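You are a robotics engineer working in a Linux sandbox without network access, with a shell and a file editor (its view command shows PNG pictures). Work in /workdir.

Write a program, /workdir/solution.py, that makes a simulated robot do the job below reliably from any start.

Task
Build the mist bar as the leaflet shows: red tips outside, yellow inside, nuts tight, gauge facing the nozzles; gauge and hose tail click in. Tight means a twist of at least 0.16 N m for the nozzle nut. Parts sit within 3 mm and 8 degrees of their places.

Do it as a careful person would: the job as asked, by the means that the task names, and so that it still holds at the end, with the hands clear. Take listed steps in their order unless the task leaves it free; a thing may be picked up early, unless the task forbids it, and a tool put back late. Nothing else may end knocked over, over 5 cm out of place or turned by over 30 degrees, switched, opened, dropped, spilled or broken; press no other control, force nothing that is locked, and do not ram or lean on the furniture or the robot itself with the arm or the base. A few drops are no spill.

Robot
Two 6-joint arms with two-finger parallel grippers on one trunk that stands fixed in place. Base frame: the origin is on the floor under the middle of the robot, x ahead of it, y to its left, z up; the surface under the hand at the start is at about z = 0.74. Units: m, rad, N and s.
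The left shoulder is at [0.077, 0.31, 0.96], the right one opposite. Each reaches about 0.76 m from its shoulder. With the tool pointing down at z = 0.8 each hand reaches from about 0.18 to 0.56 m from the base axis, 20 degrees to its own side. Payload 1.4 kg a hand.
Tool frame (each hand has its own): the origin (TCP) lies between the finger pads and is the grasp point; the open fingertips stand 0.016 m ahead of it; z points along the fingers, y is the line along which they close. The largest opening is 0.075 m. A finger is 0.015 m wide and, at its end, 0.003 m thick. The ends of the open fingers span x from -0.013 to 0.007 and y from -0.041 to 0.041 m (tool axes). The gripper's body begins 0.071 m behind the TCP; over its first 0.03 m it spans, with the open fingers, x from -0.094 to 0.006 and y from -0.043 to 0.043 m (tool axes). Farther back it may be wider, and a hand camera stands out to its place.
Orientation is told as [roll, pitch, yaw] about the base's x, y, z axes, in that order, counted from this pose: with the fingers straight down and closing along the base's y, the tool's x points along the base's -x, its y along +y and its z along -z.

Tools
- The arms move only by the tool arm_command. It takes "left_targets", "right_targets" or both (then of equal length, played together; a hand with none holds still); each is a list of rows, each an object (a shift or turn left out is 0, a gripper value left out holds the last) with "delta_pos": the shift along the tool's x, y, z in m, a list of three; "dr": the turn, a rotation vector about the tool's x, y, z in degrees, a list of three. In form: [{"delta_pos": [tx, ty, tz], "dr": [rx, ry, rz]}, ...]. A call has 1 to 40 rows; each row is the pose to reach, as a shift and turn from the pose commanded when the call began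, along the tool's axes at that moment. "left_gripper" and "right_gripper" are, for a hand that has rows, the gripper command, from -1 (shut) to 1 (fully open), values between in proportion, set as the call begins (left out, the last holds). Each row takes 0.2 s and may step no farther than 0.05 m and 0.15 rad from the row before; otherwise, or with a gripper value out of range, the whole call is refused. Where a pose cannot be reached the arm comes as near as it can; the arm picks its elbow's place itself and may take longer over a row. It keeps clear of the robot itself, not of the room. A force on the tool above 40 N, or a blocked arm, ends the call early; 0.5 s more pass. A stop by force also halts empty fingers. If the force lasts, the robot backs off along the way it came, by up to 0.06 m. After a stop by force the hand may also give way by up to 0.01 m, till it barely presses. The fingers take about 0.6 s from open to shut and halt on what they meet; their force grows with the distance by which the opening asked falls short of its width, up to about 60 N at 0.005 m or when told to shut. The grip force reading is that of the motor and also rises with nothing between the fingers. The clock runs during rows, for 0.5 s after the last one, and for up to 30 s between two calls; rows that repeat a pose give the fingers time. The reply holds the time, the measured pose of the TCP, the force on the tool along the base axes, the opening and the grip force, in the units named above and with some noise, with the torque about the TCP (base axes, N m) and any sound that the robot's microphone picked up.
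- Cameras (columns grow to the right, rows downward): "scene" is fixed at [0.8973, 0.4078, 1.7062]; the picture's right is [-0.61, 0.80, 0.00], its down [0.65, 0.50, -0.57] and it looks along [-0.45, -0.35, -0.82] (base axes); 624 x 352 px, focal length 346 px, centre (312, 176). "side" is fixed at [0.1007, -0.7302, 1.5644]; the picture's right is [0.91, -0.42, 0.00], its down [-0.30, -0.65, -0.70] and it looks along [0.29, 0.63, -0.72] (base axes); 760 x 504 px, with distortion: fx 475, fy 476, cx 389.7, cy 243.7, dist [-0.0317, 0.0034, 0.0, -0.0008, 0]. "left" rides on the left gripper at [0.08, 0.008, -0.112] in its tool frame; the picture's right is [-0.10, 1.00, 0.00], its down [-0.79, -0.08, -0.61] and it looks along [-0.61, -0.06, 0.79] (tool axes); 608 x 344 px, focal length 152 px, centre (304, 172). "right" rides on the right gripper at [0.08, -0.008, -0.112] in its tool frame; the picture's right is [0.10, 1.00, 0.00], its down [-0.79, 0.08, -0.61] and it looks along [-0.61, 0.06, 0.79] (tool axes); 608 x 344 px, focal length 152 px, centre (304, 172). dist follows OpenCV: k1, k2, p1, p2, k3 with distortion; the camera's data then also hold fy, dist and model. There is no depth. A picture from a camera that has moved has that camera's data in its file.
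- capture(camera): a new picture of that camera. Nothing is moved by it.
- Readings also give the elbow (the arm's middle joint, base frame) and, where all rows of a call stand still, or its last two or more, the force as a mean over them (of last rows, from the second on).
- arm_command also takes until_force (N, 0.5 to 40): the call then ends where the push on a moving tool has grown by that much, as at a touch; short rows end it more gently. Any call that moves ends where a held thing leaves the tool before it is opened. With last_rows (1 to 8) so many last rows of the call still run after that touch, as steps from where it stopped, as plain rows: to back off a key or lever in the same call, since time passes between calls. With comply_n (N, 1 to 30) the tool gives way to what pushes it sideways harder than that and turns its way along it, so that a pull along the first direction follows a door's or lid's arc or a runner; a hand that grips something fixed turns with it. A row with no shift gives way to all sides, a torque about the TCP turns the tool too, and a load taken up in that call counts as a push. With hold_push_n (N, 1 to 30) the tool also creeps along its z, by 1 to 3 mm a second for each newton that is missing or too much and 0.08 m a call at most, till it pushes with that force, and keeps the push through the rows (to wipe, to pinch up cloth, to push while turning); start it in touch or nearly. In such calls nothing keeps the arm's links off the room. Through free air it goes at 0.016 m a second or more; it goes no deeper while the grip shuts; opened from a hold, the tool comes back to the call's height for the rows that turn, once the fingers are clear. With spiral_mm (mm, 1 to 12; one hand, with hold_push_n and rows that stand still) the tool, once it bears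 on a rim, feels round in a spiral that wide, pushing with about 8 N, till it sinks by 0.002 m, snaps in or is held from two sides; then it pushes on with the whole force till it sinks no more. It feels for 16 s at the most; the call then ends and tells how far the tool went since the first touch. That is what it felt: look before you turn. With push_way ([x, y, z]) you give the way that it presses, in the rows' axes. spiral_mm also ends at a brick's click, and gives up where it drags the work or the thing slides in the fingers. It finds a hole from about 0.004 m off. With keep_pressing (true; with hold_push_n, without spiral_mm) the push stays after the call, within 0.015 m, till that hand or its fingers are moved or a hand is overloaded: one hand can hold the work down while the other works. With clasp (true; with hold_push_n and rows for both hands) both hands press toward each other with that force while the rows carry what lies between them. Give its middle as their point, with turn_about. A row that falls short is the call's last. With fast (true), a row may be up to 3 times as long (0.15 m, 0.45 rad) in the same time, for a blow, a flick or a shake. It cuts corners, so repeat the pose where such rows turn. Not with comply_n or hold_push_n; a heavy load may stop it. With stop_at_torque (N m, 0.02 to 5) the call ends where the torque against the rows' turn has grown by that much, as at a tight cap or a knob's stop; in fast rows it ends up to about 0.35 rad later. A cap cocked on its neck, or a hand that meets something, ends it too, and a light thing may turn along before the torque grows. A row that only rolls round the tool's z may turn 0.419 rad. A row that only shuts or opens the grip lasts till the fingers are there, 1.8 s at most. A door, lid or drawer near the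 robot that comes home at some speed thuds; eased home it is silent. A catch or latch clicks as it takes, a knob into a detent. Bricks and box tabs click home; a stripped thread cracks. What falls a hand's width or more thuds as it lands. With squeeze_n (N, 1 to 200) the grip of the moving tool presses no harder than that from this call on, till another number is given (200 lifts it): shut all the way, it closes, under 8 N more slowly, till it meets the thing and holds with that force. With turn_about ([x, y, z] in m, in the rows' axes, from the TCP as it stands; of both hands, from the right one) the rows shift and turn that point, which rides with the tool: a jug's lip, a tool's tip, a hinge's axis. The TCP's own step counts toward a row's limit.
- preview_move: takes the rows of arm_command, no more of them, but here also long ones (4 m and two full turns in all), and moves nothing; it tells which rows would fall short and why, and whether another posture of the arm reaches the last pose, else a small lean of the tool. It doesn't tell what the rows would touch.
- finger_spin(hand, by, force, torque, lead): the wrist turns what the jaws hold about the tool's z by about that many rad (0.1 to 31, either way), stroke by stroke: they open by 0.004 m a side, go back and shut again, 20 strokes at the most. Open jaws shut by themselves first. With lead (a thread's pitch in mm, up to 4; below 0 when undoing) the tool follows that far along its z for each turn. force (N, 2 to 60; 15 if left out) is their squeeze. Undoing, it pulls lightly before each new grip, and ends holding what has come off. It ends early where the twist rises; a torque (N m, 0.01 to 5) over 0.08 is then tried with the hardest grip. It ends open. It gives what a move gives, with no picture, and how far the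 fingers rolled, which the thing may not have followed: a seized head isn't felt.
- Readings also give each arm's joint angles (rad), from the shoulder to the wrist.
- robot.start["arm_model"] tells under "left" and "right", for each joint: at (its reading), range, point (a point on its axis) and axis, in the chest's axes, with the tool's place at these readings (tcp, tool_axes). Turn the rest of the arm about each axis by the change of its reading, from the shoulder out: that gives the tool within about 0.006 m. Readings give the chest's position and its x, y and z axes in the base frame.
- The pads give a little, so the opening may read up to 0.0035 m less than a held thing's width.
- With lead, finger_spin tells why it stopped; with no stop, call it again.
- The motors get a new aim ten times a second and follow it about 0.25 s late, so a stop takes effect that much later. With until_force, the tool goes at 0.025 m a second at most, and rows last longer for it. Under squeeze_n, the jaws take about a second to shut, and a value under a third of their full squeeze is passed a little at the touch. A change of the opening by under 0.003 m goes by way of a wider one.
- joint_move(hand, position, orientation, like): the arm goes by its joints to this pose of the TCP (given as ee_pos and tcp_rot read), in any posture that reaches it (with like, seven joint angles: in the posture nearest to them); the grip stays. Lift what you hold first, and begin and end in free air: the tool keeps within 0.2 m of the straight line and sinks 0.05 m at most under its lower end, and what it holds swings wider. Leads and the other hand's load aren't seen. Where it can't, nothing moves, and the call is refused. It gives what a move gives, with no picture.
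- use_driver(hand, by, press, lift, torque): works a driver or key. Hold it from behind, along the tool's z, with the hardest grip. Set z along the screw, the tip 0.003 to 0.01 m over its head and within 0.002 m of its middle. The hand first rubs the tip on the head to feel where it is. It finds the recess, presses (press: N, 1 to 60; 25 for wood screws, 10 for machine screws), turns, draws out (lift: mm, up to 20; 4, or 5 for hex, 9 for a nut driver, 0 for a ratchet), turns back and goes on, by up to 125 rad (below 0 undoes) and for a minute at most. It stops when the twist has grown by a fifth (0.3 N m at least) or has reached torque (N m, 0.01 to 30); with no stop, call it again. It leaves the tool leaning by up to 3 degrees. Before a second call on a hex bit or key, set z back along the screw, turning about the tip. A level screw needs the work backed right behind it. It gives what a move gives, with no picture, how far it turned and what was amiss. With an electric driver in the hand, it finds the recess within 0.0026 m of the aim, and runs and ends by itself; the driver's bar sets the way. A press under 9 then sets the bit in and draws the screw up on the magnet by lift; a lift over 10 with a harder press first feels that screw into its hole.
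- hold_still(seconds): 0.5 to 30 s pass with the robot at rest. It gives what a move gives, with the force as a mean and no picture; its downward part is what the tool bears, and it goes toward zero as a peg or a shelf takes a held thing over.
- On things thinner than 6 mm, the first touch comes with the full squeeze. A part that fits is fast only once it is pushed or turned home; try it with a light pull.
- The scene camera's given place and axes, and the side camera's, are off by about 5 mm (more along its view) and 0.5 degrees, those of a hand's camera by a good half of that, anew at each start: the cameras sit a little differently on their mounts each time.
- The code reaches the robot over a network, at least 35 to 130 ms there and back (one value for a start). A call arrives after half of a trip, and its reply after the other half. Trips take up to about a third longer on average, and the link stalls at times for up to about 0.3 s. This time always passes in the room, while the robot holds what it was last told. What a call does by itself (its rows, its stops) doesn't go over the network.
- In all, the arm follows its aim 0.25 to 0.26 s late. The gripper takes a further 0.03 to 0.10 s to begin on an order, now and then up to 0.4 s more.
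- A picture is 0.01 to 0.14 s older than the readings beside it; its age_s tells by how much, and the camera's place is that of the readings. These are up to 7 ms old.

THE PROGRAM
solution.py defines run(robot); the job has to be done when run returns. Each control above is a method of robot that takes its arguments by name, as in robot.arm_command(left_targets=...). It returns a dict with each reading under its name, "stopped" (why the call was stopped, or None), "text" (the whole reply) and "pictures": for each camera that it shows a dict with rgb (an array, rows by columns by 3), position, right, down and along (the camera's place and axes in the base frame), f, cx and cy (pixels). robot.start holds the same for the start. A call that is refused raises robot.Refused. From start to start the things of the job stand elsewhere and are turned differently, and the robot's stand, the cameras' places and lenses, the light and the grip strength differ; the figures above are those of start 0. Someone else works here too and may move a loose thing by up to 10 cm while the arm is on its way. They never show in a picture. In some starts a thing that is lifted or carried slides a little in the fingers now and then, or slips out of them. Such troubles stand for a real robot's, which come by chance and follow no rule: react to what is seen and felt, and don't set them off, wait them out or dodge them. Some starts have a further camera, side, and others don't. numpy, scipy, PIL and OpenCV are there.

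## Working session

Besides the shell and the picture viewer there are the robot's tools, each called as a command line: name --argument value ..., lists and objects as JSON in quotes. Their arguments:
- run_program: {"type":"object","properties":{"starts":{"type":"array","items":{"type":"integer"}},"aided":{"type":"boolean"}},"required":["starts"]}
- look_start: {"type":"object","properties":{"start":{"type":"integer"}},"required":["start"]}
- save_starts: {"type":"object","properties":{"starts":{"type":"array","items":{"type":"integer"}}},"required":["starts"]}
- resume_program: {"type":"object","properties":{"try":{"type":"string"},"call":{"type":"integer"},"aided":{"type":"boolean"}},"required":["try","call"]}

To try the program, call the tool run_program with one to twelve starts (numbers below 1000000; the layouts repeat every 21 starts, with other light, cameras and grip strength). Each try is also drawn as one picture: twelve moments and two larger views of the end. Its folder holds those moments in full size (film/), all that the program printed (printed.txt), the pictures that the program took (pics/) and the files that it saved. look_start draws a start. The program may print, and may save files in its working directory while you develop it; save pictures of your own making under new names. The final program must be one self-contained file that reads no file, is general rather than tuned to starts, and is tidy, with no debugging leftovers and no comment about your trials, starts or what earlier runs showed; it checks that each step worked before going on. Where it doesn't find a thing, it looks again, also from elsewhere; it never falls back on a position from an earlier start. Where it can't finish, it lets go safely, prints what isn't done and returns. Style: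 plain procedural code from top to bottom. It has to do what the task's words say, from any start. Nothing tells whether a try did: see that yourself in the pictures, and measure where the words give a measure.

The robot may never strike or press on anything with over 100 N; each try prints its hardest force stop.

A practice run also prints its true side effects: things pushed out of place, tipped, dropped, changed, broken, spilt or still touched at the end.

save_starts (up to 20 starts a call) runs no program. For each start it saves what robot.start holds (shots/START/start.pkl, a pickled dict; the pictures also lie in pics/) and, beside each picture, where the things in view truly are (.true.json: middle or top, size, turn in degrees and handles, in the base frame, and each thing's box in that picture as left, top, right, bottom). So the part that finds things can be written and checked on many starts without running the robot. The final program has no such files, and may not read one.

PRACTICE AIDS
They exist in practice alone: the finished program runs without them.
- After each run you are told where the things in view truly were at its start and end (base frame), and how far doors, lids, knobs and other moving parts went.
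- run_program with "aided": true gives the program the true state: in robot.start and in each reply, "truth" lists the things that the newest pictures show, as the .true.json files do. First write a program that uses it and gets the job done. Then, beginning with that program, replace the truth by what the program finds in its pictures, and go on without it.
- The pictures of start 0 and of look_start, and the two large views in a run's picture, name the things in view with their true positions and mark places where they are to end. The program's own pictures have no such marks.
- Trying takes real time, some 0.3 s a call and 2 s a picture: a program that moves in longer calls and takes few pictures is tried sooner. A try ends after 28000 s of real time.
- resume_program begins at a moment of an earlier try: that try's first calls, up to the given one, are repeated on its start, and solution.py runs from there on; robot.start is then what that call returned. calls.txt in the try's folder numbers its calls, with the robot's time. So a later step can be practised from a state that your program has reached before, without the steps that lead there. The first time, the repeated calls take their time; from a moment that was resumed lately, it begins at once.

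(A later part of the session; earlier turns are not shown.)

```bash
cd /workdir; cat dev/x0.py; cat dev/v0.py
```

```text
# exploration helpers
import numpy as np, time, pickle, os, cv2
from scipy.spatial.transform import Rotation as Rot
np.set_printoptions(precision=4,suppress=True,linewidth=170)
R0=np.diag([-1.,1,-1])
RZ=np.array([[0,0,1.],[0,1,0],[-1,0,0]])
LO=np.array([-2.583,-1.535,0.035,-1.535,-1.535,-2.059]);HI=np.array([2.583,2.059,3.054,1.535,1.535,2.059])
BASE={'left':np.array([.06,.3,.96]),'right':np.array([.06,-.3,.96])}
TIP=np.array([.044,0,.1664]); L1=.264; L2=np.hypot(.245,.06); A2=np.arctan2(.06,.245)
def rx(a): c,s=np.cos(a),np.sin(a); return np.array([[1,0,0],[0,c,-s],[0,s,c]])
def ry(a): c,s=np.cos(a),np.sin(a); return np.array([[c,0,s],[0,1,0],[-s,0,c]])
def rz(a): c,s=np.cos(a),np.sin(a); return np.array([[c,-s,0],[s,c,0],[0,0,1]])
def fk(h,q):
    A=rz(q[0]); p=BASE[h]+A@[.02,0,0]
    A=A@ry(q[1]); p=p+A@[0,0,L1]
    A=A@ry(q[2]-np.pi/2); p=p+A@[.245,0,.06]
    A=A@ry(q[3]); p=p+A@[.074,0,0]
    A=A@rz(-q[4])@rx(q[5])@RZ
    return p+A@TIP,A
def ik(h,p,R):
    w=p-R@TIP-BASE[h]; q1=np.arctan2(w[1],w[0])
    M=rz(-q1)@R@RZ.T
    pit=np.arctan2(-M[2,0],M[0,0]); q5=-np.arcsin(np.clip(M[1,0],-1,1)); q6=np.arctan2(-M[1,2],M[1,1])
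    r=np.hypot(w[0],w[1])-.02-.074*np.cos(pit); z=w[2]+.074*np.sin(pit)
    c=(r*r+z*z-L1*L1-L2*L2)/(2*L1*L2)
    if abs(c)>1: return None
    b=np.arccos(c); q2=np.arctan2(r,z)-np.arctan2(L2*np.sin(b),L1+L2*c); q3=b+A2
    q=np.array([q1,q2,q3,pit-q2-q3+np.pi/2,q5,q6])
    return q if np.all(q>LO)&np.all(q<HI) else None
def joints(r,h):
    a=np.array(r[h+'_joint angles'])[[0,1,3,4,5,6]]; a[4]-=np.pi/2
    return a*([-1,1,1,1,-1,-1] if h=='left' else 1)
def pose(r,h): return np.array(r[h+'_ee_pos']), Rot.from_euler('xyz',r[h+'_tcp_rot']).as_matrix()@R0
def ori(yaw,tilt,roll=0): return rz(np.radians(yaw))@ry(-np.radians(tilt))@rx(np.radians(roll))@R0
CAMP={'left':np.array([.08,.008,-.112]),'right':np.array([.08,-.008,-.112])}
class X:
    def __init__(s,robot):
        s.robot=robot; s.r=robot.start; s.log=[]; s.moves=[]
        s.cmd={h:pose(s.r,h) for h in BASE}
    def send(s,h,poses,grip=None,quiet=False,**kw):
        p0,Ra=s.cmd[h]
        for k in range(0,len(poses),40):
            p0,Ra=s.cmd[h]
            rows=[dict(delta_pos=(Ra.T@(p-p0)).tolist(),dr=np.degrees(Rot.from_matrix(Ra.T@R).as_rotvec()).tolist()) for p,R in poses[k:k+40]]
            a={h+'_targets':rows}
            if grip is not None: a[h+'_gripper']=grip
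            r=s.r=s.robot.arm_command(**a,**kw); s.cmd[h]=poses[k:k+40][-1]
            ex={k:v for k,v in r.items() if not k.startswith(('left_','right_','chest','text','truth','pictures','clock','stopped')) and 'allow a turn' not in k}
            s.moves.append((h,s.cmd[h],{k:v for k,v in r.items() if k not in('text','pictures')}))
            if not quiet or ex or r['stopped']:
                print(h[0],'%.1f'%r['clock'],s.cmd[h][0],'err',np.round((pose(r,h)[0]-s.cmd[h][0])*1e3,1),'F',r[h+'_ft_force'],'T',r[h+'_torque'],'gap',r[h+'_finger_gap'],r[h+'_finger_force'],r['stopped'] or '',ex or '')
            if r['stopped'] or any('out of reach' in k for k in ex):
                s.cmd[h]=pose(r,h); break
        return r
    def line(s,h,p,R=None,grip=None,step=.03,**kw):
        p0,Ra=s.cmd[h]; R=Ra if R is None else R; p=np.array(p,float)
        w=Rot.from_matrix(Ra.T@R).as_rotvec()
        n=int(max(np.linalg.norm(p-p0)/step,np.linalg.norm(w)/.1))+1
        P=[(p0+(p-p0)*i/n,Ra@Rot.from_rotvec(w*i/n).as_matrix()) for i in range(1,n+1)]
        if any(ik(h,*x) is None for x in P): print('UNREACHABLE line',p); return
        return s.send(h,P,grip,**kw)
    def goq(s,h,q,grip=None,**kw):
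        q0=ik(h,*s.cmd[h])
        if q0 is None: q0=joints(s.r,h)
        n=1
        while True:
            P=[fk(h,q0+(q-q0)*i/n) for i in range(n+1)]
            if all(np.linalg.norm(a[0]-b[0])<.04 and Rot.from_matrix(a[1].T@b[1]).magnitude()<.13 for a,b in zip(P,P[1:])): break
            n+=1
        return s.send(h,P[1:],grip,**kw)
    def go(s,h,p,R,grip=None,**kw):
        q=ik(h,np.array(p,float),R)
        if q is None: print('UNREACHABLE',h,p); return
        return s.goq(h,q,grip,**kw)
    def cam(s,h,c,R,grip=None,**kw): return s.go(h,np.array(c)-R@CAMP[h],R,grip,**kw)
    def cap(s,c,name=''):
        r=s.robot.capture(camera=c); p=r['pictures'][c]
        s.log.append(dict(name=name,cam=c,pic=p,read={k:v for k,v in s.r.items() if k not in('pictures','truth')},truth=r.get('truth')))
        cv2.imwrite(f'i{len(s.log)-1:02d}_{name}.png',p['rgb'][...,::-1]); return p
    def save(s): pickle.dump((s.log,s.moves),open('log.pkl','wb'))
    def true(s,name,near=None):
        T=[t for t in s.r['truth'] if name in t['name']]
        if near is not None: T=sorted(T,key=lambda t:np.linalg.norm(np.array(t['centre'])[:len(near)]-near))[:1]
        return [(t['centre'],t['yaw'],t['tilt']) for t in T]
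def az(h,p): return np.degrees(np.arctan2(p[1]-BASE[h][1],p[0]-BASE[h][0]))
from x0 import *
def unit(v): return v/np.maximum(np.linalg.norm(v,axis=-1,keepdims=True),1e-12)
def cross(a,b):
    return np.stack([a[...,1]*b[...,2]-a[...,2]*b[...,1],a[...,2]*b[...,0]-a[...,0]*b[...,2],a[...,0]*b[...,1]-a[...,1]*b[...,0]],-1)
def frame(p=(0,0,0),R=np.eye(3)):
    T=np.eye(4);T[:3,:3]=R;T[:3,3]=p;return T
def inv(T): return frame(-T[:3,:3].T@T[:3,3],T[:3,:3].T)
def apply(T,X): return np.asarray(X)@T[:3,:3].T+T[:3,3]
def rot(w): return cv2.Rodrigues(np.asarray(w,float))[0]
def rotvec(R): return Rot.from_matrix(R).as_rotvec()
def shift(d): return frame(d[:3],rot(d[3:]))
def unshift(T): return np.r_[T[:3,3],rotvec(T[:3,:3])]
def camT(p):
    U,_,V=np.linalg.svd(np.array([p['right'],p['down'],p['along']]).T); return frame(p['position'],U@V)
def pix(p,c):
    z=np.maximum(c[...,2],1e-4);x,y=c[...,0]/z,c[...,1]/z
    if 'dist' in p:
        k1,k2,p1,p2,k3=p['dist'];r=np.minimum(x*x+y*y,2);g=1+k1*r+k2*r*r+k3*r**3
        x,y=x*g+2*p1*x*y+p2*(r+2*x*x),y*g+p1*(r+2*y*y)+2*p2*x*y
    return np.stack([p['f']*x+p['cx']-.5,p.get('fy',p['f'])*y+p['cy']-.5],-1)
def cyl(r,z0,z1,col,x=0,y=0,bore=0): return dict(T=frame([x/1e3,y/1e3,(z0+z1)/2e3]),half=np.array([r,r,(z1-z0)/2])/1e3,round=True,col=col,bore=bore/1e3)
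def box(x0,x1,y0,y1,z0,z1,col): return dict(T=frame(np.array([x0+x1,y0+y1,z0+z1])/2e3),half=np.abs([x1-x0,y1-y0,z1-z0])/2e3,round=False,col=col)
def solid_edges(s,eye,step):
    """points, tangents, silhouette flag"""
    e=apply(inv(s['T']),eye);h=s['half'];P=[];D=[];K=[]
    if s['round']:
        r=h[0];a0=np.arctan2(e[1],e[0]);w=np.arccos(min(1,r/max(np.hypot(e[0],e[1]),1e-9)))
        n=max(1,int(round(2*h[2]/step)));z=((np.arange(n)+.5)/n*2-1)*h[2]
        for a in (a0-w,a0+w) if w>0 else ():
            P.append(np.c_[np.full(n,r*np.cos(a)),np.full(n,r*np.sin(a)),z]);D.append(np.tile([0,0,1.],(n,1)));K.append(np.ones(n))
        for sg,rr in ((1,r),(-1,r),(1,s['bore'])):
            facing=e[2]*sg>h[2]
            if rr==0 or (rr<r and not facing): continue
            n=max(10,int(6.28*rr/step));a=(np.arange(n)+.5)/n*2*np.pi-np.pi
            sil=np.abs(a)>w if facing else np.abs(a)<w
            if not facing: a,sil=a[sil],sil[sil]
            c,sn=np.cos(a+a0),np.sin(a+a0)
            P.append(np.c_[rr*c,rr*sn,np.full(len(a),sg*h[2])]);D.append(np.c_[-sn,c,0*c]);K.append(sil*1. if rr==r else np.full(len(a),2))
    else:
        for i in range(3):
            j,k=(i+1)%3,(i+2)%3;n=int(2*h[i]/step/1.5)
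            for sj in(-1,1):
                for sk in(-1,1):
                    seen=int(e[j]*sj>h[j])+int(e[k]*sk>h[k])
                    if seen and n:
                        p=np.zeros((n,3));p[:,i]=((np.arange(n)+.5)/n*2-1)*h[i];p[:,j]=sj*h[j];p[:,k]=sk*h[k]
                        P.append(p);D.append(np.tile(np.eye(3)[i],(n,1)));K.append(np.full(n,2-seen))
    if not P: return np.zeros((0,3)),np.zeros((0,3)),np.zeros(0)
    return apply(s['T'],np.vstack(P)),np.vstack(D)@s['T'][:3,:3].T,np.concatenate(K)
def hidden(solids,P,eye,grow=-2e-4):
    out=np.zeros(len(P),bool)
    for s in solids:
        Ti=inv(s['T']);o=apply(Ti,P);d=apply(Ti,eye)-o+1e-12;h=s['half']+grow
        a,b=(-h-o)/d,(h-o)/d
        lo,hi=np.minimum(a,b).max(1),np.maximum(a,b).min(1)
        if s['round']:
            A=(d[:,:2]**2).sum(1);B=(o[:,:2]*d[:,:2]).sum(1);C=(o[:,:2]**2).sum(1)-h[0]**2
            q=np.sqrt(np.maximum(B*B-A*C,0));lo=np.maximum(lo,(-B-q)/A);hi=np.minimum(hi,(-B+q)/A)
        out|=np.minimum(hi,1)>np.maximum(lo,0)
    return out
def outline(body,T,pic,px=2.5):
    eye=inv(T)[:3,3];parts=[]
    for i,s in enumerate(body):
        step=np.clip(px*apply(T,s['T'][:3,3])[2]/pic['f'],.0015,.008)
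        P,D,K=solid_edges(s,eye,step);parts.append((P,D,K,np.full(len(P),i),np.tile(s['T'][:3,3],(len(P),1))))
    P,D,K,I,C=[np.concatenate(x) for x in zip(*parts)]
    c=apply(T,P);uv=pix(pic,c);H,W=pic['rgb'].shape[:2]
    ok=~hidden(body,P,eye)&(c[:,2]>.015)&(uv>2).all(1)&(uv<[W-3,H-3]).all(1)
    t=unit(pix(pic,apply(T,P+1e-4*D))-uv);n=np.c_[t[:,1],-t[:,0]]
    n*=np.where(((uv-pix(pic,apply(T,P+.01*(C-P))))*n).sum(1)<0,-1,1)[:,None]
    return P[ok],uv[ok],n[ok],K[ok],I[ok]
def sample(img,uv): 
    uv=uv.astype(np.float32); return cv2.remap(img,uv[...,0],uv[...,1],cv2.INTER_CUBIC,borderMode=cv2.BORDER_REPLICATE)
OPP=np.array([[.33,.33,.33],[1,-1,0],[.5,.5,-1]],np.float32)*np.array([[1],[1.5],[1.5]],np.float32)
def feat(pic):
    if 'opp' not in pic: pic['opp']=cv2.GaussianBlur(pic['rgb'].astype(np.float32),(0,0),.6)@OPP.T
    return pic['opp']
def jac(pic,T,P,n):
    c=apply(T,P);g=np.c_[n/c[:,2:],-(n*c[:,:2]).sum(1)/c[:,2]**2]*pic['f']@T[:3,:3]
    return np.c_[g,cross(P,g)]
def match(pic,uv,n,sig):
    s=np.arange(-np.ceil(2.5*sig+1),np.ceil(2.5*sig+1)+.01,.5)
    v=sample(feat(pic),uv[:,None]+s[None,:,None]*n[:,None])
    g=np.linalg.norm(v[:,2:]-v[:,:-2],axis=2);s=s[2:-2]
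    a,b,c=g[:,:-2],g[:,1:-1],g[:,2:]
    peak=(b>a)&(b>=c);at=s+.25*(a-c)/np.minimum(a-2*b+c,-1e-6)*peak
    return at,peak*b*b/(b*b+8.**2)
def fit(pic,body,T,cov,sigs=(4,2.5,1.5,.8,.6),mask=None):
    T0=T;Li=np.linalg.inv(cov)
    for sig in sigs:
        P,uv,n,K,I=outline(body,T,pic)
        if mask is not None:
            ok=~mask[uv[:,1].round().astype(int),uv[:,0].round().astype(int)];P,uv,n,K,I=P[ok],uv[ok],n[ok],K[ok],I[ok]
        if len(P)<6: return None
        at,ev=match(pic,uv,n,sig);J=jac(pic,T,P,n);d=np.zeros(6);d0=unshift(inv(T0)@T)
        for it in range(6):
            w=ev*np.exp(-.5*((at-(J@d)[:,None])/sig)**2);S=w.sum(1)
            m=(w*at).sum(1)/(S+1e-9);wt=S/(S+.25)/sig**2
            A=J.T@(J*wt[:,None])
            d=np.linalg.solve(A+Li,J.T@(wt*m)-Li@d0)
        T=T@shift(d)
    return dict(T=T,info=A,score=w.max(1).mean(),n=len(P),P=P,uv=uv+m[:,None]*n,nrm=n,wt=wt*sig**2,I=I,K=K,res=m-J@d)
def draw(pic,items,s=3,box_=None,pad=15):
    uvs=[outline(b,T,pic,1.5)[1] for b,T in items];al=np.vstack(uvs)
    H,W=pic['rgb'].shape[:2]
    x0,y0,x1,y1=box_ or (*np.maximum(al.min(0)-pad,0).astype(int),*np.minimum(al.max(0)+pad,[W,H]).astype(int))
    if s>20: s=min(s/(x1-x0),s/(y1-y0))
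    im=cv2.resize(pic['rgb'][y0:y1,x0:x1,::-1],None,fx=s,fy=s,interpolation=cv2.INTER_CUBIC)
    for u in al: cv2.circle(im,tuple((((u-[x0,y0]+.5)*s-.5)*8).round().astype(int).tolist()),7,(255,0,255),-1,cv2.LINE_AA,3)
    return im
MP=dict(pitch=58,ny=-20,py=45,px=58,top=40,bot=4,L=120,w=17,L2=80,w2=17,br=13,brt=36,rb=12,zb=56,rt=9.5,zt=70,bore=6.5,rg=12,zg=56,bg=5.5,rh=12,zh=52,rr=12.5,zr=58,bh=6.5,fx=90,fw=12,fy0=-67,fy1=67,ft=3)
def manifold(m=MP):
    g=type('o',(),m);B=[box(-g.L,g.L,g.ny-g.w,g.ny+g.w,g.bot,g.top,'steel'),box(-g.L2,g.L2,g.py-g.w2,g.py+g.w2,g.bot,g.top,'steel'),box(-g.br,g.br,g.ny+g.w,g.py-g.w2,g.bot+4,g.brt,'steel')]
    for s in(-1,1): B.append(box(s*g.fx-g.fw,s*g.fx+g.fw,g.fy0,g.fy1,0,g.ft,'steel'))
    for k in(-1.5,-.5,.5,1.5): B+=[cyl(g.rb,g.top,g.zb,'brass',k*g.pitch,g.ny),cyl(g.rt,g.zb,g.zt,'brass',k*g.pitch,g.ny,g.bore)]
    return B+[cyl(g.rg,g.top,g.zg,'brass',-g.px,g.py,g.bg),cyl(g.rh,g.top,g.zh,'brass',g.px,g.py),cyl(g.rr,g.zh,g.zr,'blue',g.px,g.py,g.bh)]
```

```bash
cd /workdir; cat dev/x1.py; cat solution.py; cat tools/common.py tools/mont.py; cat tools/t3.py
```

```text
from v0 import *
FR=np.array([6,14,13,12,8,7])*1e-3
def P(*a): print(*a,file=open('out.txt','a'))
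class Y(X):
    def __init__(s,robot,key=None):
        super().__init__(robot);C=pickle.load(open('/workdir/dev/cal.pkl','rb'))
        s.cal=list(C.values())[key] if key is not None else C[min(C,key=lambda k:np.linalg.norm(np.array(k)-robot.start['left_ee_pos']))]
        s.lag={h:np.array([-FR,FR]) for h in BASE};s.T={}
    def q(s,h):
        q=ik(h,*pose(s.r,h));return joints(s.r,h) if q is None else q
    def tcp(s,h):
        p,R=fk(h,s.q(h)+s.cal[h][:6]);return p+s.cal[h][12:15],R
    def raw(s,h,poses,grip=None,**kw):
        for k in range(0,len(poses),40):
            p0,Ra=s.cmd[h]
            a={h+'_targets':[dict(delta_pos=(Ra.T@(p-p0)).tolist(),dr=np.degrees(rotvec(Ra.T@R)).tolist()) for p,R in poses[k:k+40]]}
            if grip is not None: a[h+'_gripper']=grip/.0375-1
            r=s.r=s.robot.arm_command(**a,**kw); s.cmd[h]=poses[k:k+40][-1]
            s.moves.append((h,s.cmd[h],{k:v for k,v in r.items() if k not in('text','pictures')}))
            ex=s.extra()
            if ex or r['stopped']: P('   !',r['stopped'],ex)
            if r['stopped'] or any('out of reach' in k for k in ex): s.cmd[h]=pose(r,h); return False
        return True
    def extra(s): return {k:v for k,v in s.r.items() if not k.startswith(('left_','right_','chest','text','truth','pictures','clock','stop')) and 'allow a turn' not in k}
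    def track(s,h,Q,grip=None,learn=True,**kw):
        q0=s.q(h);c=ik(h,*s.cmd[h]);c=q0 if c is None else c;off=c-q0;prev=q0;rows=[];last=c
        for q in Q:
            d=q-prev;mv=np.abs(d)>7e-4;off=np.where(mv,np.where(d>0,s.lag[h][1],s.lag[h][0]),off);prev=np.where(mv,q,prev)
            t=np.clip(q+off,LO+.002,HI-.002);t[2]=max(t[2],.3);n=1
            while True:
                Ps=[fk(h,last+(t-last)*i/n) for i in range(n+1)]
                if all(np.linalg.norm(a[0]-b[0])<.04 and np.linalg.norm(rotvec(a[1].T@b[1]))<.13 for a,b in zip(Ps,Ps[1:])): break
                n+=1
            rows+=Ps[1:];last=t
        ok=s.raw(h,rows,grip,**kw)
        if ok and learn:
            q=s.q(h);d=q-q0
            for j in range(6):
                if abs(d[j])>.002 or abs(Q[-1][j]-q0[j])>7e-4:
                    k=int(Q[-1][j]>q0[j]);s.lag[h][k,j]=np.clip(off[j]+.35*(Q[-1][j]-q[j]),-.04,.04)
        return ok
    def tq(s,h,p,R):
        global LO
        import x0;lo,hi=x0.LO,x0.HI;x0.LO,x0.HI=lo+s.cal[h][:6],hi+s.cal[h][:6]
        q=ik(h,np.array(p,float)-s.cal[h][12:15],R);x0.LO,x0.HI=lo,hi
        if q is None: raise Exception(f'unreachable {h} {p}')
        return q-s.cal[h][:6]
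    def J(s,h,p,R,grip=None,**kw): s.T[h]=(np.array(p,float),R);return s.track(h,[s.tq(h,p,R)],grip,**kw)
    def L(s,h,p,R=None,grip=None,step=.01,n=1,tol=.0005,**kw):
        p0,Ra=s.T[h];R=Ra if R is None else R;p=np.array(p,float);w=rotvec(Ra.T@R);s.T[h]=(p,R)
        m=int(max(np.linalg.norm(p-p0)/step,np.linalg.norm(w)/.1))+1
        ok=s.track(h,[s.tq(h,p0+(p-p0)*i/m,Ra@rot(w*i/m)) for i in range(1,m+1)],grip,**kw);E=[s.tcp(h)[0]-p]
        while ok and len(E)<n and np.linalg.norm(E[-1])>tol:
            ok=s.track(h,[s.tq(h,p,R)]);E.append(s.tcp(h)[0]-p)
        return (np.array(E)*1e3).round(1).tolist()
    def fine(s,h,n=4,tol=.0004):
        p=s.T[h][0];E=[]
        for i in range(n+1):
            e=(p-s.tcp(h)[0]);E.append((-e*1e3).round(1).tolist())
            if np.linalg.norm(e[:2])<tol or i==n: break
            q=s.q(h);Jm=np.array([(fk(h,q+np.eye(6)[j]*1e-4)[0]-fk(h,q)[0])[:2]*1e4 for j in(3,4)]).T
            q[3:5]+=np.linalg.solve(Jm,e[:2]);s.track(h,[q])
        s.T[h]=s.tcp(h)
        return E
    def wiggle(s,h,p,rad,turns=2,**kw):
        R=s.T[h][1];Q=[];q=s.tq(h,p,R);Jm=np.array([(fk(h,q+np.eye(6)[j]*1e-4)[0]-fk(h,q)[0])[:2]*1e4 for j in(3,4)]).T;n=8*turns
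        for i in range(1,n+1):
            t=q.copy();t[3:5]+=np.linalg.solve(Jm,rad*(.3+.7*i/n)*np.array([np.cos(i*np.pi/4),np.sin(i*np.pi/4)]));Q.append(t)
        s.track(h,Q+[q],learn=False,**kw);s.T[h]=(p,R);return ((s.tcp(h)[0]-p)*1e3).round(1)
    def resync(s,h):
        p,rpy=s.r[h+'_ee_pos'],s.r[h+'_tcp_rot'];c=pose(s.r,h)
        s.r=s.robot.joint_move(hand=h,position=p,orientation=rpy,like=s.r[h+'_joint angles']);s.cmd[h]=c;s.T[h]=s.tcp(h)
        if s.extra() or s.r['stopped']: P('resync',s.extra(),s.r['stopped'])
    def G(s,h,w,rows=3,**kw):
        s.raw(h,[s.cmd[h]]*rows,w,**kw);return s.r[h+'_finger_gap'],s.r[h+'_finger_force']
    def FT(s,h): return s.r[h+'_ft_force'],s.r[h+'_torque']
    def pick(s,h,name,near,R,dz,sq=20,w=.04):
        c=np.array(s.true(name,near)[0][0]);p=c+[0,0,dz]-R[:,2]*.011
        s.J(h,[*p[:2],.86],R,w);s.L(h,p+[0,0,.03],n=2);e=s.L(h,p,n=4);s.cap(h,'pre')
        g=s.G(h,0,6,squeeze_n=sq);s.cap(h,'held');a=s.true(name,c);s.L(h,[*p[:2],.86]);s.cap(h,'up')
        P('pick',name,c,e,g,a,s.true(name,s.tcp(h)[0]),s.tcp(h)[0])
        return p-c
def jacob(h,q): 
    p,R=fk(h,q);o=[]
    for j in range(6):
        a,B=fk(h,q+np.eye(6)[j]*1e-5);o.append(np.r_[a-p,rotvec(B@R.T)]*1e5)
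    return np.array(o).T
KP=np.array([80,80,80,10,10,10.])
import sys; sys.path.insert(0,'/workdir/dev')
from x1 import *
def run(robot):
    x=Y(robot);rng=np.random.default_rng(0)
    try:
        c,yaw,_=x.true('manifold')[0];M=frame([*c[:2],.74],rz(np.radians(yaw)))
        N=[apply(M,[k*.058,-.021,.07]) for k in(-1.5,-.5,.5,1.5)]
        def peck(h,R,name,off,n,zc,depth,need):
            p=n+off+[0,0,zc];x.J(h,p+[0,0,.04],R);x.L(h,p+[0,0,.012],R);x.cap(h,'over')
            off=x.tcp(h)[0]-x.true(name,n)[0][0];p=n+off+[0,0,zc];bias=np.zeros(3)
            for i in range(14):
                aim=p+np.r_[rng.normal(size=2)*.0003*min(i,4),0];q=aim+bias
                x.L(h,q+[0,0,.012]);x.L(h,q-[0,0,depth],step=.0025,learn=False);e=x.tcp(h)[0]-aim;bias[:2]-=.6*e[:2]
                P(name,((aim-p)*1e3).round(1)[:2],(e*1e3).round(1),x.true(name,n),x.FT(h)[0])
                if e[2]<-need: x.cap(h,'in');return True
        def press(h,name,n,Fs):
            for F in Fs:
                q=x.q(h);c=ik(h,*x.cmd[h]);t=q+jacob(h,q).T@[0,0,-F,0,0,0]/KP
                x.raw(h,[fk(h,c+(t-c)*k/3) for k in(1,2,3)]);P('press',F,x.true(name,n),x.FT(h),x.tcp(h)[0],x.true('manif'))
            q=x.q(h);c=ik(h,*x.cmd[h]);x.raw(h,[fk(h,c+(q-c)*k/6) for k in range(1,7)]);x.T[h]=x.tcp(h)
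        def rel(h,name,n,w=.04):
            x.G(h,w);x.L(h,[*x.T[h][0][:2],.89]);P('released',x.true(name,n));x.cap(h,'done')
        if abs(c[1])<.01:
            h='right';R=ori(25,28);n=apply(M,[.058,.047,.06])
            off=x.pick(h,'hose',[.3,-.2],R,-.002,sq=200,w=.05)
            if peck(h,R,'hose',off,n,.028,.007,.003): press(h,'hose',n,[4,8,12,16,20,25,30,-6])
            rel(h,'hose',n,.05)
            p=apply(M,[0,-.021,.04]);R=ori(90,0);h='left';R=ry(-.35)@ori(-90,0);x.J('right',[.25,-.45,.95],ori(-40,0))
            x.J(h,[*p[:2],.88],R,.075);x.L(h,p,n=2);P(x.G(h,0,6))
            for i in range(1,6): P('drag',x.L(h,p+[-.022*i,0,0.005],learn=False),x.FT(h),x.true('manif'))
            press(h,'manif',p,[]);rel(h,'manif',p,.075);return
        if c[1]>.07:
            h='left';n=apply(M,[-.058,.047,.06]);R=ori(-38,30)
            off=x.pick(h,'gauge',[.6,.3],R,.018,sq=200,w=.06);R=ori(yaw,30)
            if peck(h,R,'gauge',rz(np.radians(yaw+38))@off,n,.0395,.007,.003): press(h,'gauge',n,[4,8,12,16,20,25,30,-6])
            p,R=x.T[h];P('turn',x.L(h,p,rz(.3)@R),x.true('gauge'),x.FT(h));rel(h,'gauge',n,.06);return
        h='left';n=N[2];R=ori(-30,25)
        off=x.pick(h,'strainer',[.437,.27],R,.011,sq=200);peck(h,R,'strainer',off,n,.0155,.007,.003);press(h,'strainer',n,[3,3]);rel(h,'strainer',n)
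        off=x.pick(h,'red',[.40,.2],R,.005,sq=200);peck(h,R,'red',off,n,.009+.009,.006,.003);rel(h,'red',n)
        x.J(h,[.3,.4,.95],ori(20,10));h='right';R=ori(30,30)
        off=x.pick(h,'nut',[.38,-.23],R,.003,sq=35,w=.05);peck(h,R,'nut',off,n,.011+.022,.026,.02);x.G(h,.04);sq=12
        for k in range(18):
            c=np.array(x.true('nut',n)[0][0])
            def at(a): R=ori(36+a,30);return c+[0,0,.003]-R[:,2]*.011,R
            x.L(h,*at(50));g=x.G(h,0,4,squeeze_n=sq);a=x.true('nut',n);p,R=at(-50);x.L(h,p,R,learn=False);b=x.true('nut',n)
            if k>8: P('turn',g,a,b,x.FT(h),np.degrees(rotvec(x.tcp(h)[1]@R.T)).round(1),x.true('manif'))
            if (a[0][1]-b[0][1])%360<80: sq*=1.5
            x.G(h,.038,1)
            if sq>95: break
        x.cap(h,'nut');rel(h,'nut',n)
    finally: x.save()
import sys,json,glob; sys.path.insert(0,'/workdir/dev'); sys.path.insert(0,'/workdir/tools')
from x0 import *
from mont import mont
def truth(s):
    T={}
    for f in glob.glob(f'/workdir/shots/{s}/pics/*.true.json'):
        for t in json.load(open(f))['things']: T[(t['name'],tuple(t['centre']))]=t
    return list(T.values())
def start(s): return pickle.load(open(f'/workdir/shots/{s}/start.pkl','rb'))
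def proj(p,X):
    c=(np.asarray(X)-p['position'])@np.array([p['right'],p['down'],p['along']]).T
    x,y=c[...,0]/c[...,2],c[...,1]/c[...,2]
    if 'dist' in p:
        k1,k2,p1,p2,k3=p['dist'];r=x*x+y*y;g=1+k1*r+k2*r*r+k3*r**3
        x,y=x*g+2*p1*x*y+p2*(r+2*x*x),y*g+p1*(r+2*y*y)+2*p2*x*y
    return np.stack([p['f']*x+p['cx'],p.get('fy',p['f'])*y+p['cy']],-1)
import sys,cv2,numpy as np,glob
def mont(files,out,cols=2,box=None,s=1.,label=True):
    ims=[]
    for f in files:
        im=cv2.imread(f) if isinstance(f,str) else f
        if box: im=im[box[1]:box[3],box[0]:box[2]]
        im=cv2.resize(im,None,fx=s,fy=s,interpolation=cv2.INTER_CUBIC if s>=1 else cv2.INTER_AREA)
        if isinstance(f,str) and label: cv2.putText(im,f.split('/')[-1][:-4],(3,14),0,.5,(0,255,255),1)
        ims.append(im)
    H=max(i.shape[0] for i in ims);W=max(i.shape[1] for i in ims)
    ims=[cv2.copyMakeBorder(i,0,H-i.shape[0],0,W-i.shape[1],0) for i in ims]
    while len(ims)%cols: ims.append(ims[0]*0)
    cv2.imwrite(out,np.vstack([np.hstack(ims[i:i+cols]) for i in range(0,len(ims),cols)]))
if __name__=='__main__':
    # out cols scale box files...
    a=sys.argv; box=None if a[4]=='-' else list(map(int,a[4].split(',')))
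    mont(a[5:],'/workdir/v/'+a[1]+'.png',int(a[2]),box,float(a[3]))
from common import *
from v0 import *
from scipy.optimize import least_squares
def blobs(p):
    L=np.log(cv2.GaussianBlur(p['rgb'].astype(np.float32),(0,0),.6)+8);a=L[...,0]-L[...,1];b=L[...,1]-L[...,2];out={}
    for k,m in dict(g=(a<-.25)&(b>.1),r=(a>.65)&(b<.6),y=(b>.68)&(a>0)&(a<.6),b=(b<-.28)&(a<-.08)).items():
        n,l,st,c=cv2.connectedComponentsWithStats(cv2.morphologyEx(m.astype(np.uint8),cv2.MORPH_CLOSE,np.ones((3,3))))
        out[k]=c[1:][st[1:,4]>=5]
    return out
def marks(s):
    Ls=[]
    for t in truth(s):
        c=np.array(t['centre']);n=t['name']
        if t['tilt']: continue
        if 'strainer' in n: Ls.append(('g',c+[0,0,.011]))
        if 'tip' in n: Ls.append((n[0],c))
        if 'hose' in n: Ls.append(('b',c-[0,0,.005]))
        if 'manif' in n:
            M=frame([*c[:2],.74],rz(np.radians(t['yaw'])))
            Ls+=[('y',apply(M,[k*.058,-.02,.055])) for k in(-1.5,-.5,.5,1.5)]+[('y',apply(M,[-.058,.045,.05])),('b',apply(M,[.058,.045,.056]))]
    return [l[0] for l in Ls],np.array([l[1] for l in Ls]),M
if __name__=='__main__':
  res={}
  for s in (0,1,3):
    log,_=pickle.load(open(f'runs/005_start{s}/log.pkl','rb'));K,Xw,M=marks(s)
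    for h in BASE:
        V=[l for l in log if l['cam']==h and ik(h,*pose(l['read'],h)) is not None]
        for l in V: l['b']=blobs(l['pic']);l['q']=ik(h,*pose(l['read'],h))
        mount=inv(frame(*pose(V[0]['read'],h)))@camT(V[0]['pic'])
        def cam(x,l): return frame(*fk(h,l['q']+x[:6]))@shift(x[6:12])@mount
        x=np.zeros(12)
        for thr in (30,20,15,10,6,4):
            for l in V:
                c=apply(inv(cam(x,l)),Xw);uv=pix(l['pic'],c);l['m']=[]
                for i,k in enumerate(K):
                    if len(l['b'][k]) and c[i,2]>.03:
                        d=np.linalg.norm(l['b'][k]-uv[i],axis=1)*c[i,2]/np.linalg.norm(c[i])
                        if d.min()<thr: l['m'].append((i,*l['b'][k][d.argmin()]))
                l['m']=np.array(l['m']).reshape(-1,3)
            def f(x): return np.concatenate([(pix(l['pic'],apply(inv(cam(x,l)),Xw[l['m'][:,0].astype(int)]))-l['m'][:,1:]).ravel() for l in V]+[x/np.r_[[.03]*6,[.003]*3,[.03]*3]])
            x=least_squares(f,x,loss='cauchy',f_scale=thr/4).x
        print(s,h,'dq',np.degrees(x[:6]).round(2),'mount',(x[6:9]*1e3).round(1),np.degrees(x[9:]).round(2),'med',np.median(np.abs(f(x))).round(2),len(f(x))//2)
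        for l in V: l['C']=cam(x,l);l['M']=M;l['mount']=mount
        res[s,h]=V
  print(mount)
  pickle.dump(res,open('v/cal.pkl','wb'))
```

View /workdir/start0/pics/000_scene.png

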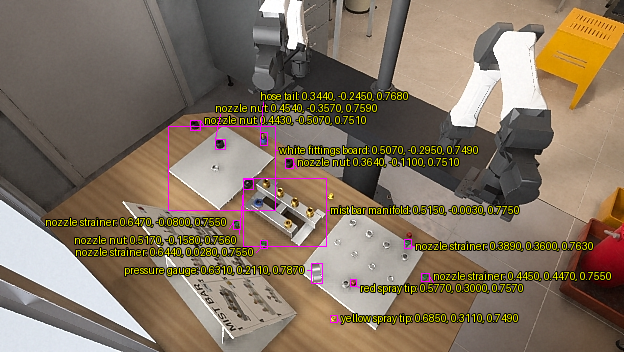

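View /workdir/start0/pics/000_side.png

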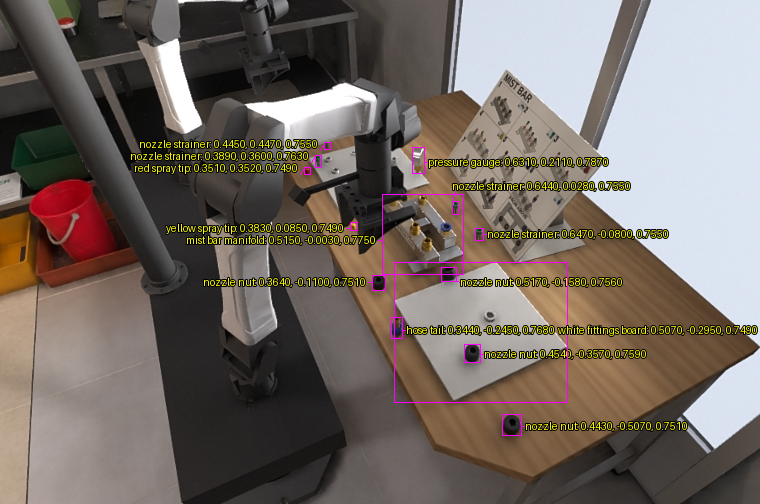

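```bash
cd /workdir; cat tools/t4.py; ls runs/004_start0 runs/010_start3 runs/005_start0 | head -150; cat shots/0/pics/*scene*.true.json | head -60
```

```text
from common import *
from v0 import *
res=pickle.load(open('v/cal.pkl','rb'))
def handmask(pic,mount,gap):
    m=np.zeros(pic['rgb'].shape[:2],np.uint8)
    for s in(-1,1):
        P=[(x,s*(gap/2+y),z) for x,y,z in [(.008,-.002,.018),(.008,.006,.018),(-.008,-.002,.018),(-.008,.006,.018),(.008,-.002,-.07),(.008,.025,-.07),(-.09,-.002,-.07),(-.09,.025,-.07)]]
        cv2.fillConvexPoly(m,cv2.convexHull(pix(pic,apply(inv(mount),P)).astype(np.int32)),1)
    m[235:,170:440]=1
    return cv2.dilate(m,np.ones((5,5)))>0
def bundle(V,build,m,keys,iters,cov,first=(4,2.5,1.5),sd=3):
    m0=dict(m)
    for it in range(iters):
        B=build(m);Bs=[build({**m,k:m[k]+.1}) for k in keys];H=np.eye(len(keys))/sd**2;g=np.array([m0[k]-m[k] for k in keys])/sd**2;sc=[]
        for l in V:
            r=fit(l['pic'],B,l['T'],cov,first if it<2 else (2,1.2) if it<iters-3 else (1,.6),l['mask'])
            l['r']=r
            if r is None: continue
            l['T']=r['T'];sc.append(r['score']);J=jac(l['pic'],r['T'],r['P'],r['nrm']);G=np.zeros((len(J),len(keys)))
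            for i,s in enumerate(B):
                k=r['I']==i;u=apply(inv(s['T']),r['P'][k]);bo=(r['K'][k]==2)[:,None]
                for j,B2 in enumerate(Bs):
                    s2=B2[i];f=np.where(bo,[s2.get('bore',0)/(s.get('bore') or 1)]*2+[s2['half'][2]/s['half'][2]],s2['half']/s['half'])
                    G[k,j]=((apply(s2['T'],u*f)-r['P'][k])*J[k,:3]).sum(1)*10
            w=r['wt'][:,None]*(r['score']>.35);A=np.linalg.inv(J.T@(J*w)+np.linalg.inv(cov));C=G.T@(J*w)
            H+=G.T@(G*w)-C@A@C.T;g+=G.T@(w[:,0]*r['res'])-C@A@J.T@(w[:,0]*r['res'])
        d=np.linalg.solve(H,g)
        for k,x in zip(keys,d): m[k]+=x*1.3
    print(np.percentile(sc,[10,50,90]).round(2),{k:round(float(v),2) for k,v in m.items()})
    return m
if __name__=='__main__':
    V=[]
    for (s,h),L in res.items():
        for l in L[1:]:
            l['T']=inv(l['C'])@l['M'];l['mask']=handmask(l['pic'],l['mount'],l['read'][h+'_finger_gap']);l['s']=s;V.append(l)
    m=bundle(V,manifold,dict(MP,top=42,pitch=57),[k for k in MP if k not in('L','zt','ny')],10,np.diag([.004]*3+[.02]*3)**2)
    pickle.dump((V,m),open('v/cal2.pkl','wb'))
    W=sorted([l for l in V if l['r']],key=lambda l:-l['r']['n'])
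    mont([draw(l['pic'],[(manifold(m),l['T'])],620) for l in W[:12:3]],'v/a.png',2)
runs/004_start0:
calls.txt
film
film.png
i00_nut_hi.png
i01_nut.png
i02_hose_hi.png
i03_hose.png
i04_strainer_hi.png
i05_strainer.png
i06_red_hi.png
i07_red.png
i08_gauge_hi.png
i09_gauge.png
i10_leaf.png
i11_leaf.png
i12_leaf.png
i13_noz.png
i14_noz.png
i15_port.png
i16_blue.png
i17_man.png
i18_grip.png
i19_grip.png
i20_grip.png
i21_half.png
i22_grip.png
i23_shut.png
log.pkl
pics
printed.txt
solution.py

runs/005_start0:
calls.txt
film
film.png
i00_open.png
i01_right.png
i02_right.png
i03_right.png
i04_right.png
i05_right.png
i06_right.png
i07_right.png
i08_right.png
i09_right.png
i10_right.png
i11_right.png
i12_right.png
i13_right.png
i14_right.png
i15_right.png
i16_right.png
i17_right.png
i18_right.png
i19_right.png
i20_right.png
i21_right.png
i22_right.png
i23_open.png
i24_left.png
i25_left.png
i26_left.png
i27_left.png
i28_left.png
i29_left.png
i30_left.png
i31_left.png
i32_left.png
i33_left.png
i34_left.png
i35_left.png
i36_left.png
i37_left.png
i38_left.png
i39_left.png
i40_left.png
i41_left.png
i42_left.png
i43_left.png
i44_left.png
i45_left.png
log.pkl
pics
printed.txt
solution.py

runs/010_start3:
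calls.txt
film
film.png
i00_pre.png
i01_held.png
i02_up.png
log.pkl
out.txt
pics
printed.txt
solution.py
{"time_s": 0.0, "things": [{"name": "mist bar manifold", "centre": [0.515, -0.003, 0.775], "size": [0.24, 0.134, 0.07], "yaw": -89.0, "tilt": 0, "foot_top_z": [0.74, 0.81], "box": [243, 178, 326, 246]}, {"name": "nozzle strainer", "centre": [0.389, 0.36, 0.763], "size": [0.017, 0.017, 0.031], "yaw": 25.0, "tilt": 0, "foot_top_z": [0.748, 0.779], "box": [404, 239, 411, 248]}, {"name": "red spray tip", "centre": [0.577, 0.3, 0.757], "size": [0.017, 0.017, 0.018], "yaw": 30.0, "tilt": 0, "foot_top_z": [0.748, 0.766], "box": [350, 279, 356, 286]}, {"name": "nozzle strainer", "centre": [0.445, 0.447, 0.755], "size": [0.017, 0.017, 0.031], "yaw": -31.0, "tilt": 0, "foot_top_z": [0.74, 0.771], "box": [421, 273, 429, 281]}, {"name": "yellow spray tip", "centre": [0.685, 0.311, 0.749], "size": [0.017, 0.017, 0.018], "yaw": 150.0, "tilt": 0, "foot_top_z": [0.74, 0.758], "box": [330, 315, 337, 322]}, {"name": "nozzle strainer", "centre": [0.644, 0.028, 0.755], "size": [0.017, 0.017, 0.031], "yaw": 170.0, "tilt": 0, "foot_top_z": [0.74, 0.771], "box": [260, 240, 267, 248]}, {"name": "yellow spray tip", "centre": [0.383, 0.085, 0.749], "size": [0.017, 0.017, 0.018], "yaw": -127.0, "tilt": 0, "foot_top_z": [0.74, 0.758]}, {"name": "nozzle strainer", "centre": [0.647, -0.08, 0.755], "size": [0.017, 0.017, 0.031], "yaw": 105.0, "tilt": 0, "foot_top_z": [0.74, 0.771], "box": [233, 220, 240, 229]}, {"name": "red spray tip", "centre": [0.351, 0.352, 0.749], "size": [0.017, 0.017, 0.018], "yaw": -7.0, "tilt": 0, "foot_top_z": [0.74, 0.758]}, {"name": "nozzle nut", "centre": [0.443, -0.507, 0.751], "size": [0.029, 0.028, 0.022], "yaw": -22.0, "tilt": 0, "foot_top_z": [0.74, 0.762], "box":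 [190, 120, 200, 130]}, {"name": "nozzle nut", "centre": [0.364, -0.11, 0.751], "size": [0.029, 0.028, 0.022], "yaw": -134.0, "tilt": 0, "foot_top_z": [0.74, 0.762], "box": [285, 158, 293, 168]}, {"name": "nozzle nut", "centre": [0.454, -0.357, 0.759], "size": [0.029, 0.028, 0.022], "yaw": -179.0, "tilt": 0, "foot_top_z": [0.748, 0.77], "box": [215, 139, 225, 149]}, {"name": "nozzle nut", "centre": [0.517, -0.158, 0.756], "size": [0.029, 0.028, 0.022], "yaw": -148.0, "tilt": 27, "foot_top_z": [0.737, 0.775], "box": [243, 179, 253, 189]}, {"name": "pressure gauge", "centre": [0.631, 0.211, 0.787], "size": [0.05, 0.022, 0.079], "yaw": -133.0, "tilt": 0, "foot_top_z": [0.748, 0.827], "box": [311, 263, 322, 283]}, {"name": "hose tail", "centre": [0.344, -0.245, 0.768], "size": [0.024, 0.024, 0.056], "yaw": 63.0, "tilt": 0, "foot_top_z": [0.74, 0.796], "box": [260, 132, 267, 145]}, {"name": "white fittings board", "centre": [0.507, -0.295, 0.749], "size": [0.256, 0.266, 0.018], "yaw": -90.0, "tilt": 0, "foot_top_z": [0.74, 0.758], "box": [168, 126, 275, 210]}]}
```

```bash
cd /workdir; python tools/mont.py a 2 1 - runs/004_start0/i0[0-9]_*.png; python - <<'E'
import pickle
V,m=pickle.load(open('v/cal3.pkl','rb'))
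print({k:round(float(v),1) for k,v in m.items()}); print(V[0].keys(), V[0]['pic'].keys(), V[0]['mount'])
E
cat tools/t5.py tools/t6.py tools/t7.py tools/t8.py | head -90
```

```text
{'pitch': 58.7, 'ny': -20.0, 'py': 48.6, 'px': 58.6, 'top': 43.8, 'bot': 11.5, 'L': 119.9, 'w': 17.1, 'L2': 81.6, 'w2': 16.3, 'br': 11.8, 'brt': 38.7, 'rb': 11.6, 'zb': 58.3, 'rt': 9.6, 'zt': 70.0, 'bore': 6.0, 'rg': 10.6, 'zg': 60.0, 'bg': 4.7, 'rh': 12.2, 'zh': 55.5, 'rr': 13.1, 'zr': 60.1, 'bh': 6.7, 'fx': 99.1, 'fw': 16.1, 'fy0': -66.7, 'fy1': 69.7, 'ft': 9.4}
dict_keys(['name', 'cam', 'pic', 'read', 'truth', 'b', 'q', 'm', 'C', 'M', 'mount', 'T', 'mask', 's', 'r']) dict_keys(['position', 'right', 'down', 'along', 'f', 'cx', 'cy', 'age_s', 'rgb', 'opp']) [[-9.76001404e-02 -7.86958176e-01 -6.09238083e-01  7.97470990e-02]
 [ 9.95225555e-01 -7.75160893e-02 -5.93072474e-02  7.53773928e-03]
 [-5.53430442e-04 -6.12117706e-01  7.90766469e-01 -1.10518020e-01]
 [ 0.00000000e+00  0.00000000e+00  0.00000000e+00  1.00000000e+00]]
from t4 import *
V,m=pickle.load(open('v/cal2.pkl','rb'))
m.update(fx=97,fw=15,fy0=-62,fy1=72)
m=bundle(V,manifold,m,[k for k in MP if k not in('pitch','zt','ny')],9,np.diag([.004]*3+[.02]*3)**2,first=(3,2,1.5))
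pickle.dump((V,m),open('v/cal3.pkl','wb'))
from t4 import *
from scipy.optimize import least_squares
V,m=pickle.load(open('v/cal3.pkl','rb'))
def chain(h,q):
    A=rz(q[0]); p=BASE[h]+A@[.02,0,0];ax=[[0,0,1],A[:,1]];pt=[BASE[h],p]
    A=A@ry(q[1]); p=p+A@[0,0,L1];ax+=[A[:,1]];pt+=[p]
    A=A@ry(q[2]-np.pi/2); p=p+A@[.245,0,.06];ax+=[A[:,1]];pt+=[p]
    A=A@ry(q[3]); p=p+A@[.074,0,0];ax+=[-A[:,2]];pt+=[p]
    A=A@rz(-q[4]);ax+=[A[:,0]];pt+=[p];A=A@rx(q[5])@RZ
    return np.array(ax),np.array(pt),A
def grav(h,q):
    ax,pt,A=chain(h,q);ms=[(1,1.3,(pt[1]+pt[2])/2),(2,1.,(pt[2]+pt[3])/2),(3,.45,(pt[3]+pt[4])/2),(4,.4,pt[4]),(5,.7,pt[4]+A@[.005,0,.08])]
    return np.array([sum(np.cross(c-pt[i],[0,0,-9.8*w])@ax[i] for k,w,c in ms if k>=i) for i in range(6)])
if __name__=='__main__':
  for s in (0,1,3):
    _,mv=pickle.load(open(f'runs/005_start{s}/log.pkl','rb'));cm={r['clock']:c for h,c,r in mv}
    for h in BASE:
        W=[l for l in V if l['s']==s and l['cam']==h and l['r'] and l['r']['score']>.5 and l['r']['n']>150]
        for l in W: l['g']=grav(h,l['q']);l['e']=ik(h,*cm[l['read']['clock']])-l['q']
        for mode in range(3):
            def f(x,raw=False):
                o=[]
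                for l in W:
                    q=l['q']+x[:6]+x[16:22]*l['g']*(mode>0)+x[22:28]*np.tanh(l['e']/.003)*(mode>1)
                    T=l['T'].copy();T[:3,3]*=1+x[15]
                    C=l['M']@shift([x[12],x[13],0,0,0,x[14]])@inv(T)
                    o.append(unshift(inv(frame(*fk(h,q))@l['mount']@shift(x[6:12]))@C))
                o=np.array(o)
                return o if raw else np.r_[(o/np.r_[[.001]*3,[.005]*3]).ravel(),x/np.r_[[.03]*6,[.003]*3,[.005]*3,.003,.003,.01,.02,[.02]*12]]
            x=least_squares(f,np.zeros(28),loss='soft_l1').x;o=f(x,True)
            print(s,h[0],len(W),'rms',(1.48*np.median(abs(o),0)*1e3).round(1),'dq',(x[:6]*1e3).round(0),*(['mnt',(x[6:12]*1e3).round(1),'man',(x[12:16]*1e3).round(1),'\n      k',(x[17:22]*1e3).round(1),'bl',(x[22:]*1e3).round(1)] if mode==2 else []))
from t6 import *
out={}
for s in (0,1,3):
  o_={}
  _,mv=pickle.load(open(f'runs/005_start{s}/log.pkl','rb'));cm={r['clock']:c for h,c,r in mv}
  for h in BASE:
    W=[l for l in V if l['s']==s and l['cam']==h and l['r'] and l['r']['score']>.5 and l['r']['n']>150]
    for l in W: l['g']=grav(h,l['q']);l['e']=ik(h,*cm[l['read']['clock']])-l['q']
    def f(x,raw=False):
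        o=[]
        for l in W:
            T=l['T'].copy();T[:3,3]=apply(T,[0,-.02,.07])*58/58.7-T[:3,:3]@[0,-.02,.07]
            C=l['M']@shift([0,-.001,0,0,0,0])@inv(T)
            o.append(unshift(inv(frame(x[12:15])@frame(*fk(h,l['q']+x[:6]+x[15:21]*np.tanh(l['e']/.003)+x[21:27]*l['g']))@l['mount']@shift(x[6:12]))@C))
        o=np.array(o)
        return o if raw else np.r_[(o/np.r_[[.001]*3,[.005]*3]).ravel(),x/np.r_[[.015]*3,[.05]*3,[.003]*3,[.005]*3,[.02]*3,[.003]*6,[1e-6]*6]]
    x=least_squares(f,np.zeros(27),loss='soft_l1',x_scale=np.r_[[1]*21,[1e-3]*6]).x;q0=joints(start(s),h)
    print(s,h[0],(x[:21]*1e3).round(1),'\n   comp',((fk(h,q0)[0]-fk(h,q0+x[:6])[0])*1e3).round(1),'rms',(1.48*np.median(abs(f(x,True)),0)*1e3).round(1))
    o_[h]=x
  out[tuple(start(s)['left_ee_pos'])]=o_
pickle.dump(out,open('dev/cal.pkl','wb'))
from common import *
O=sum([pickle.load(open(f,'rb')) for f in glob.glob(f'runs/{sys.argv[1]}_*/out.pkl')],[])
for mode in sorted({o[1] for o in O}):
    E=np.array([o[4] for o in O if o[1]==mode])*1e3
    X=np.array([[rz(-o[2][0])@(fk(o[0],o[2]+e)[0]-fk(o[0],o[2])[0]) for e in o[4]] for o in O if o[1]==mode])*1e3
    print('mode',mode);print(np.c_[np.sqrt((E**2).mean(0)),np.sqrt((X**2).mean(0))].round(1))
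print([o[3].round(1) for o in O[:8:4]])
```

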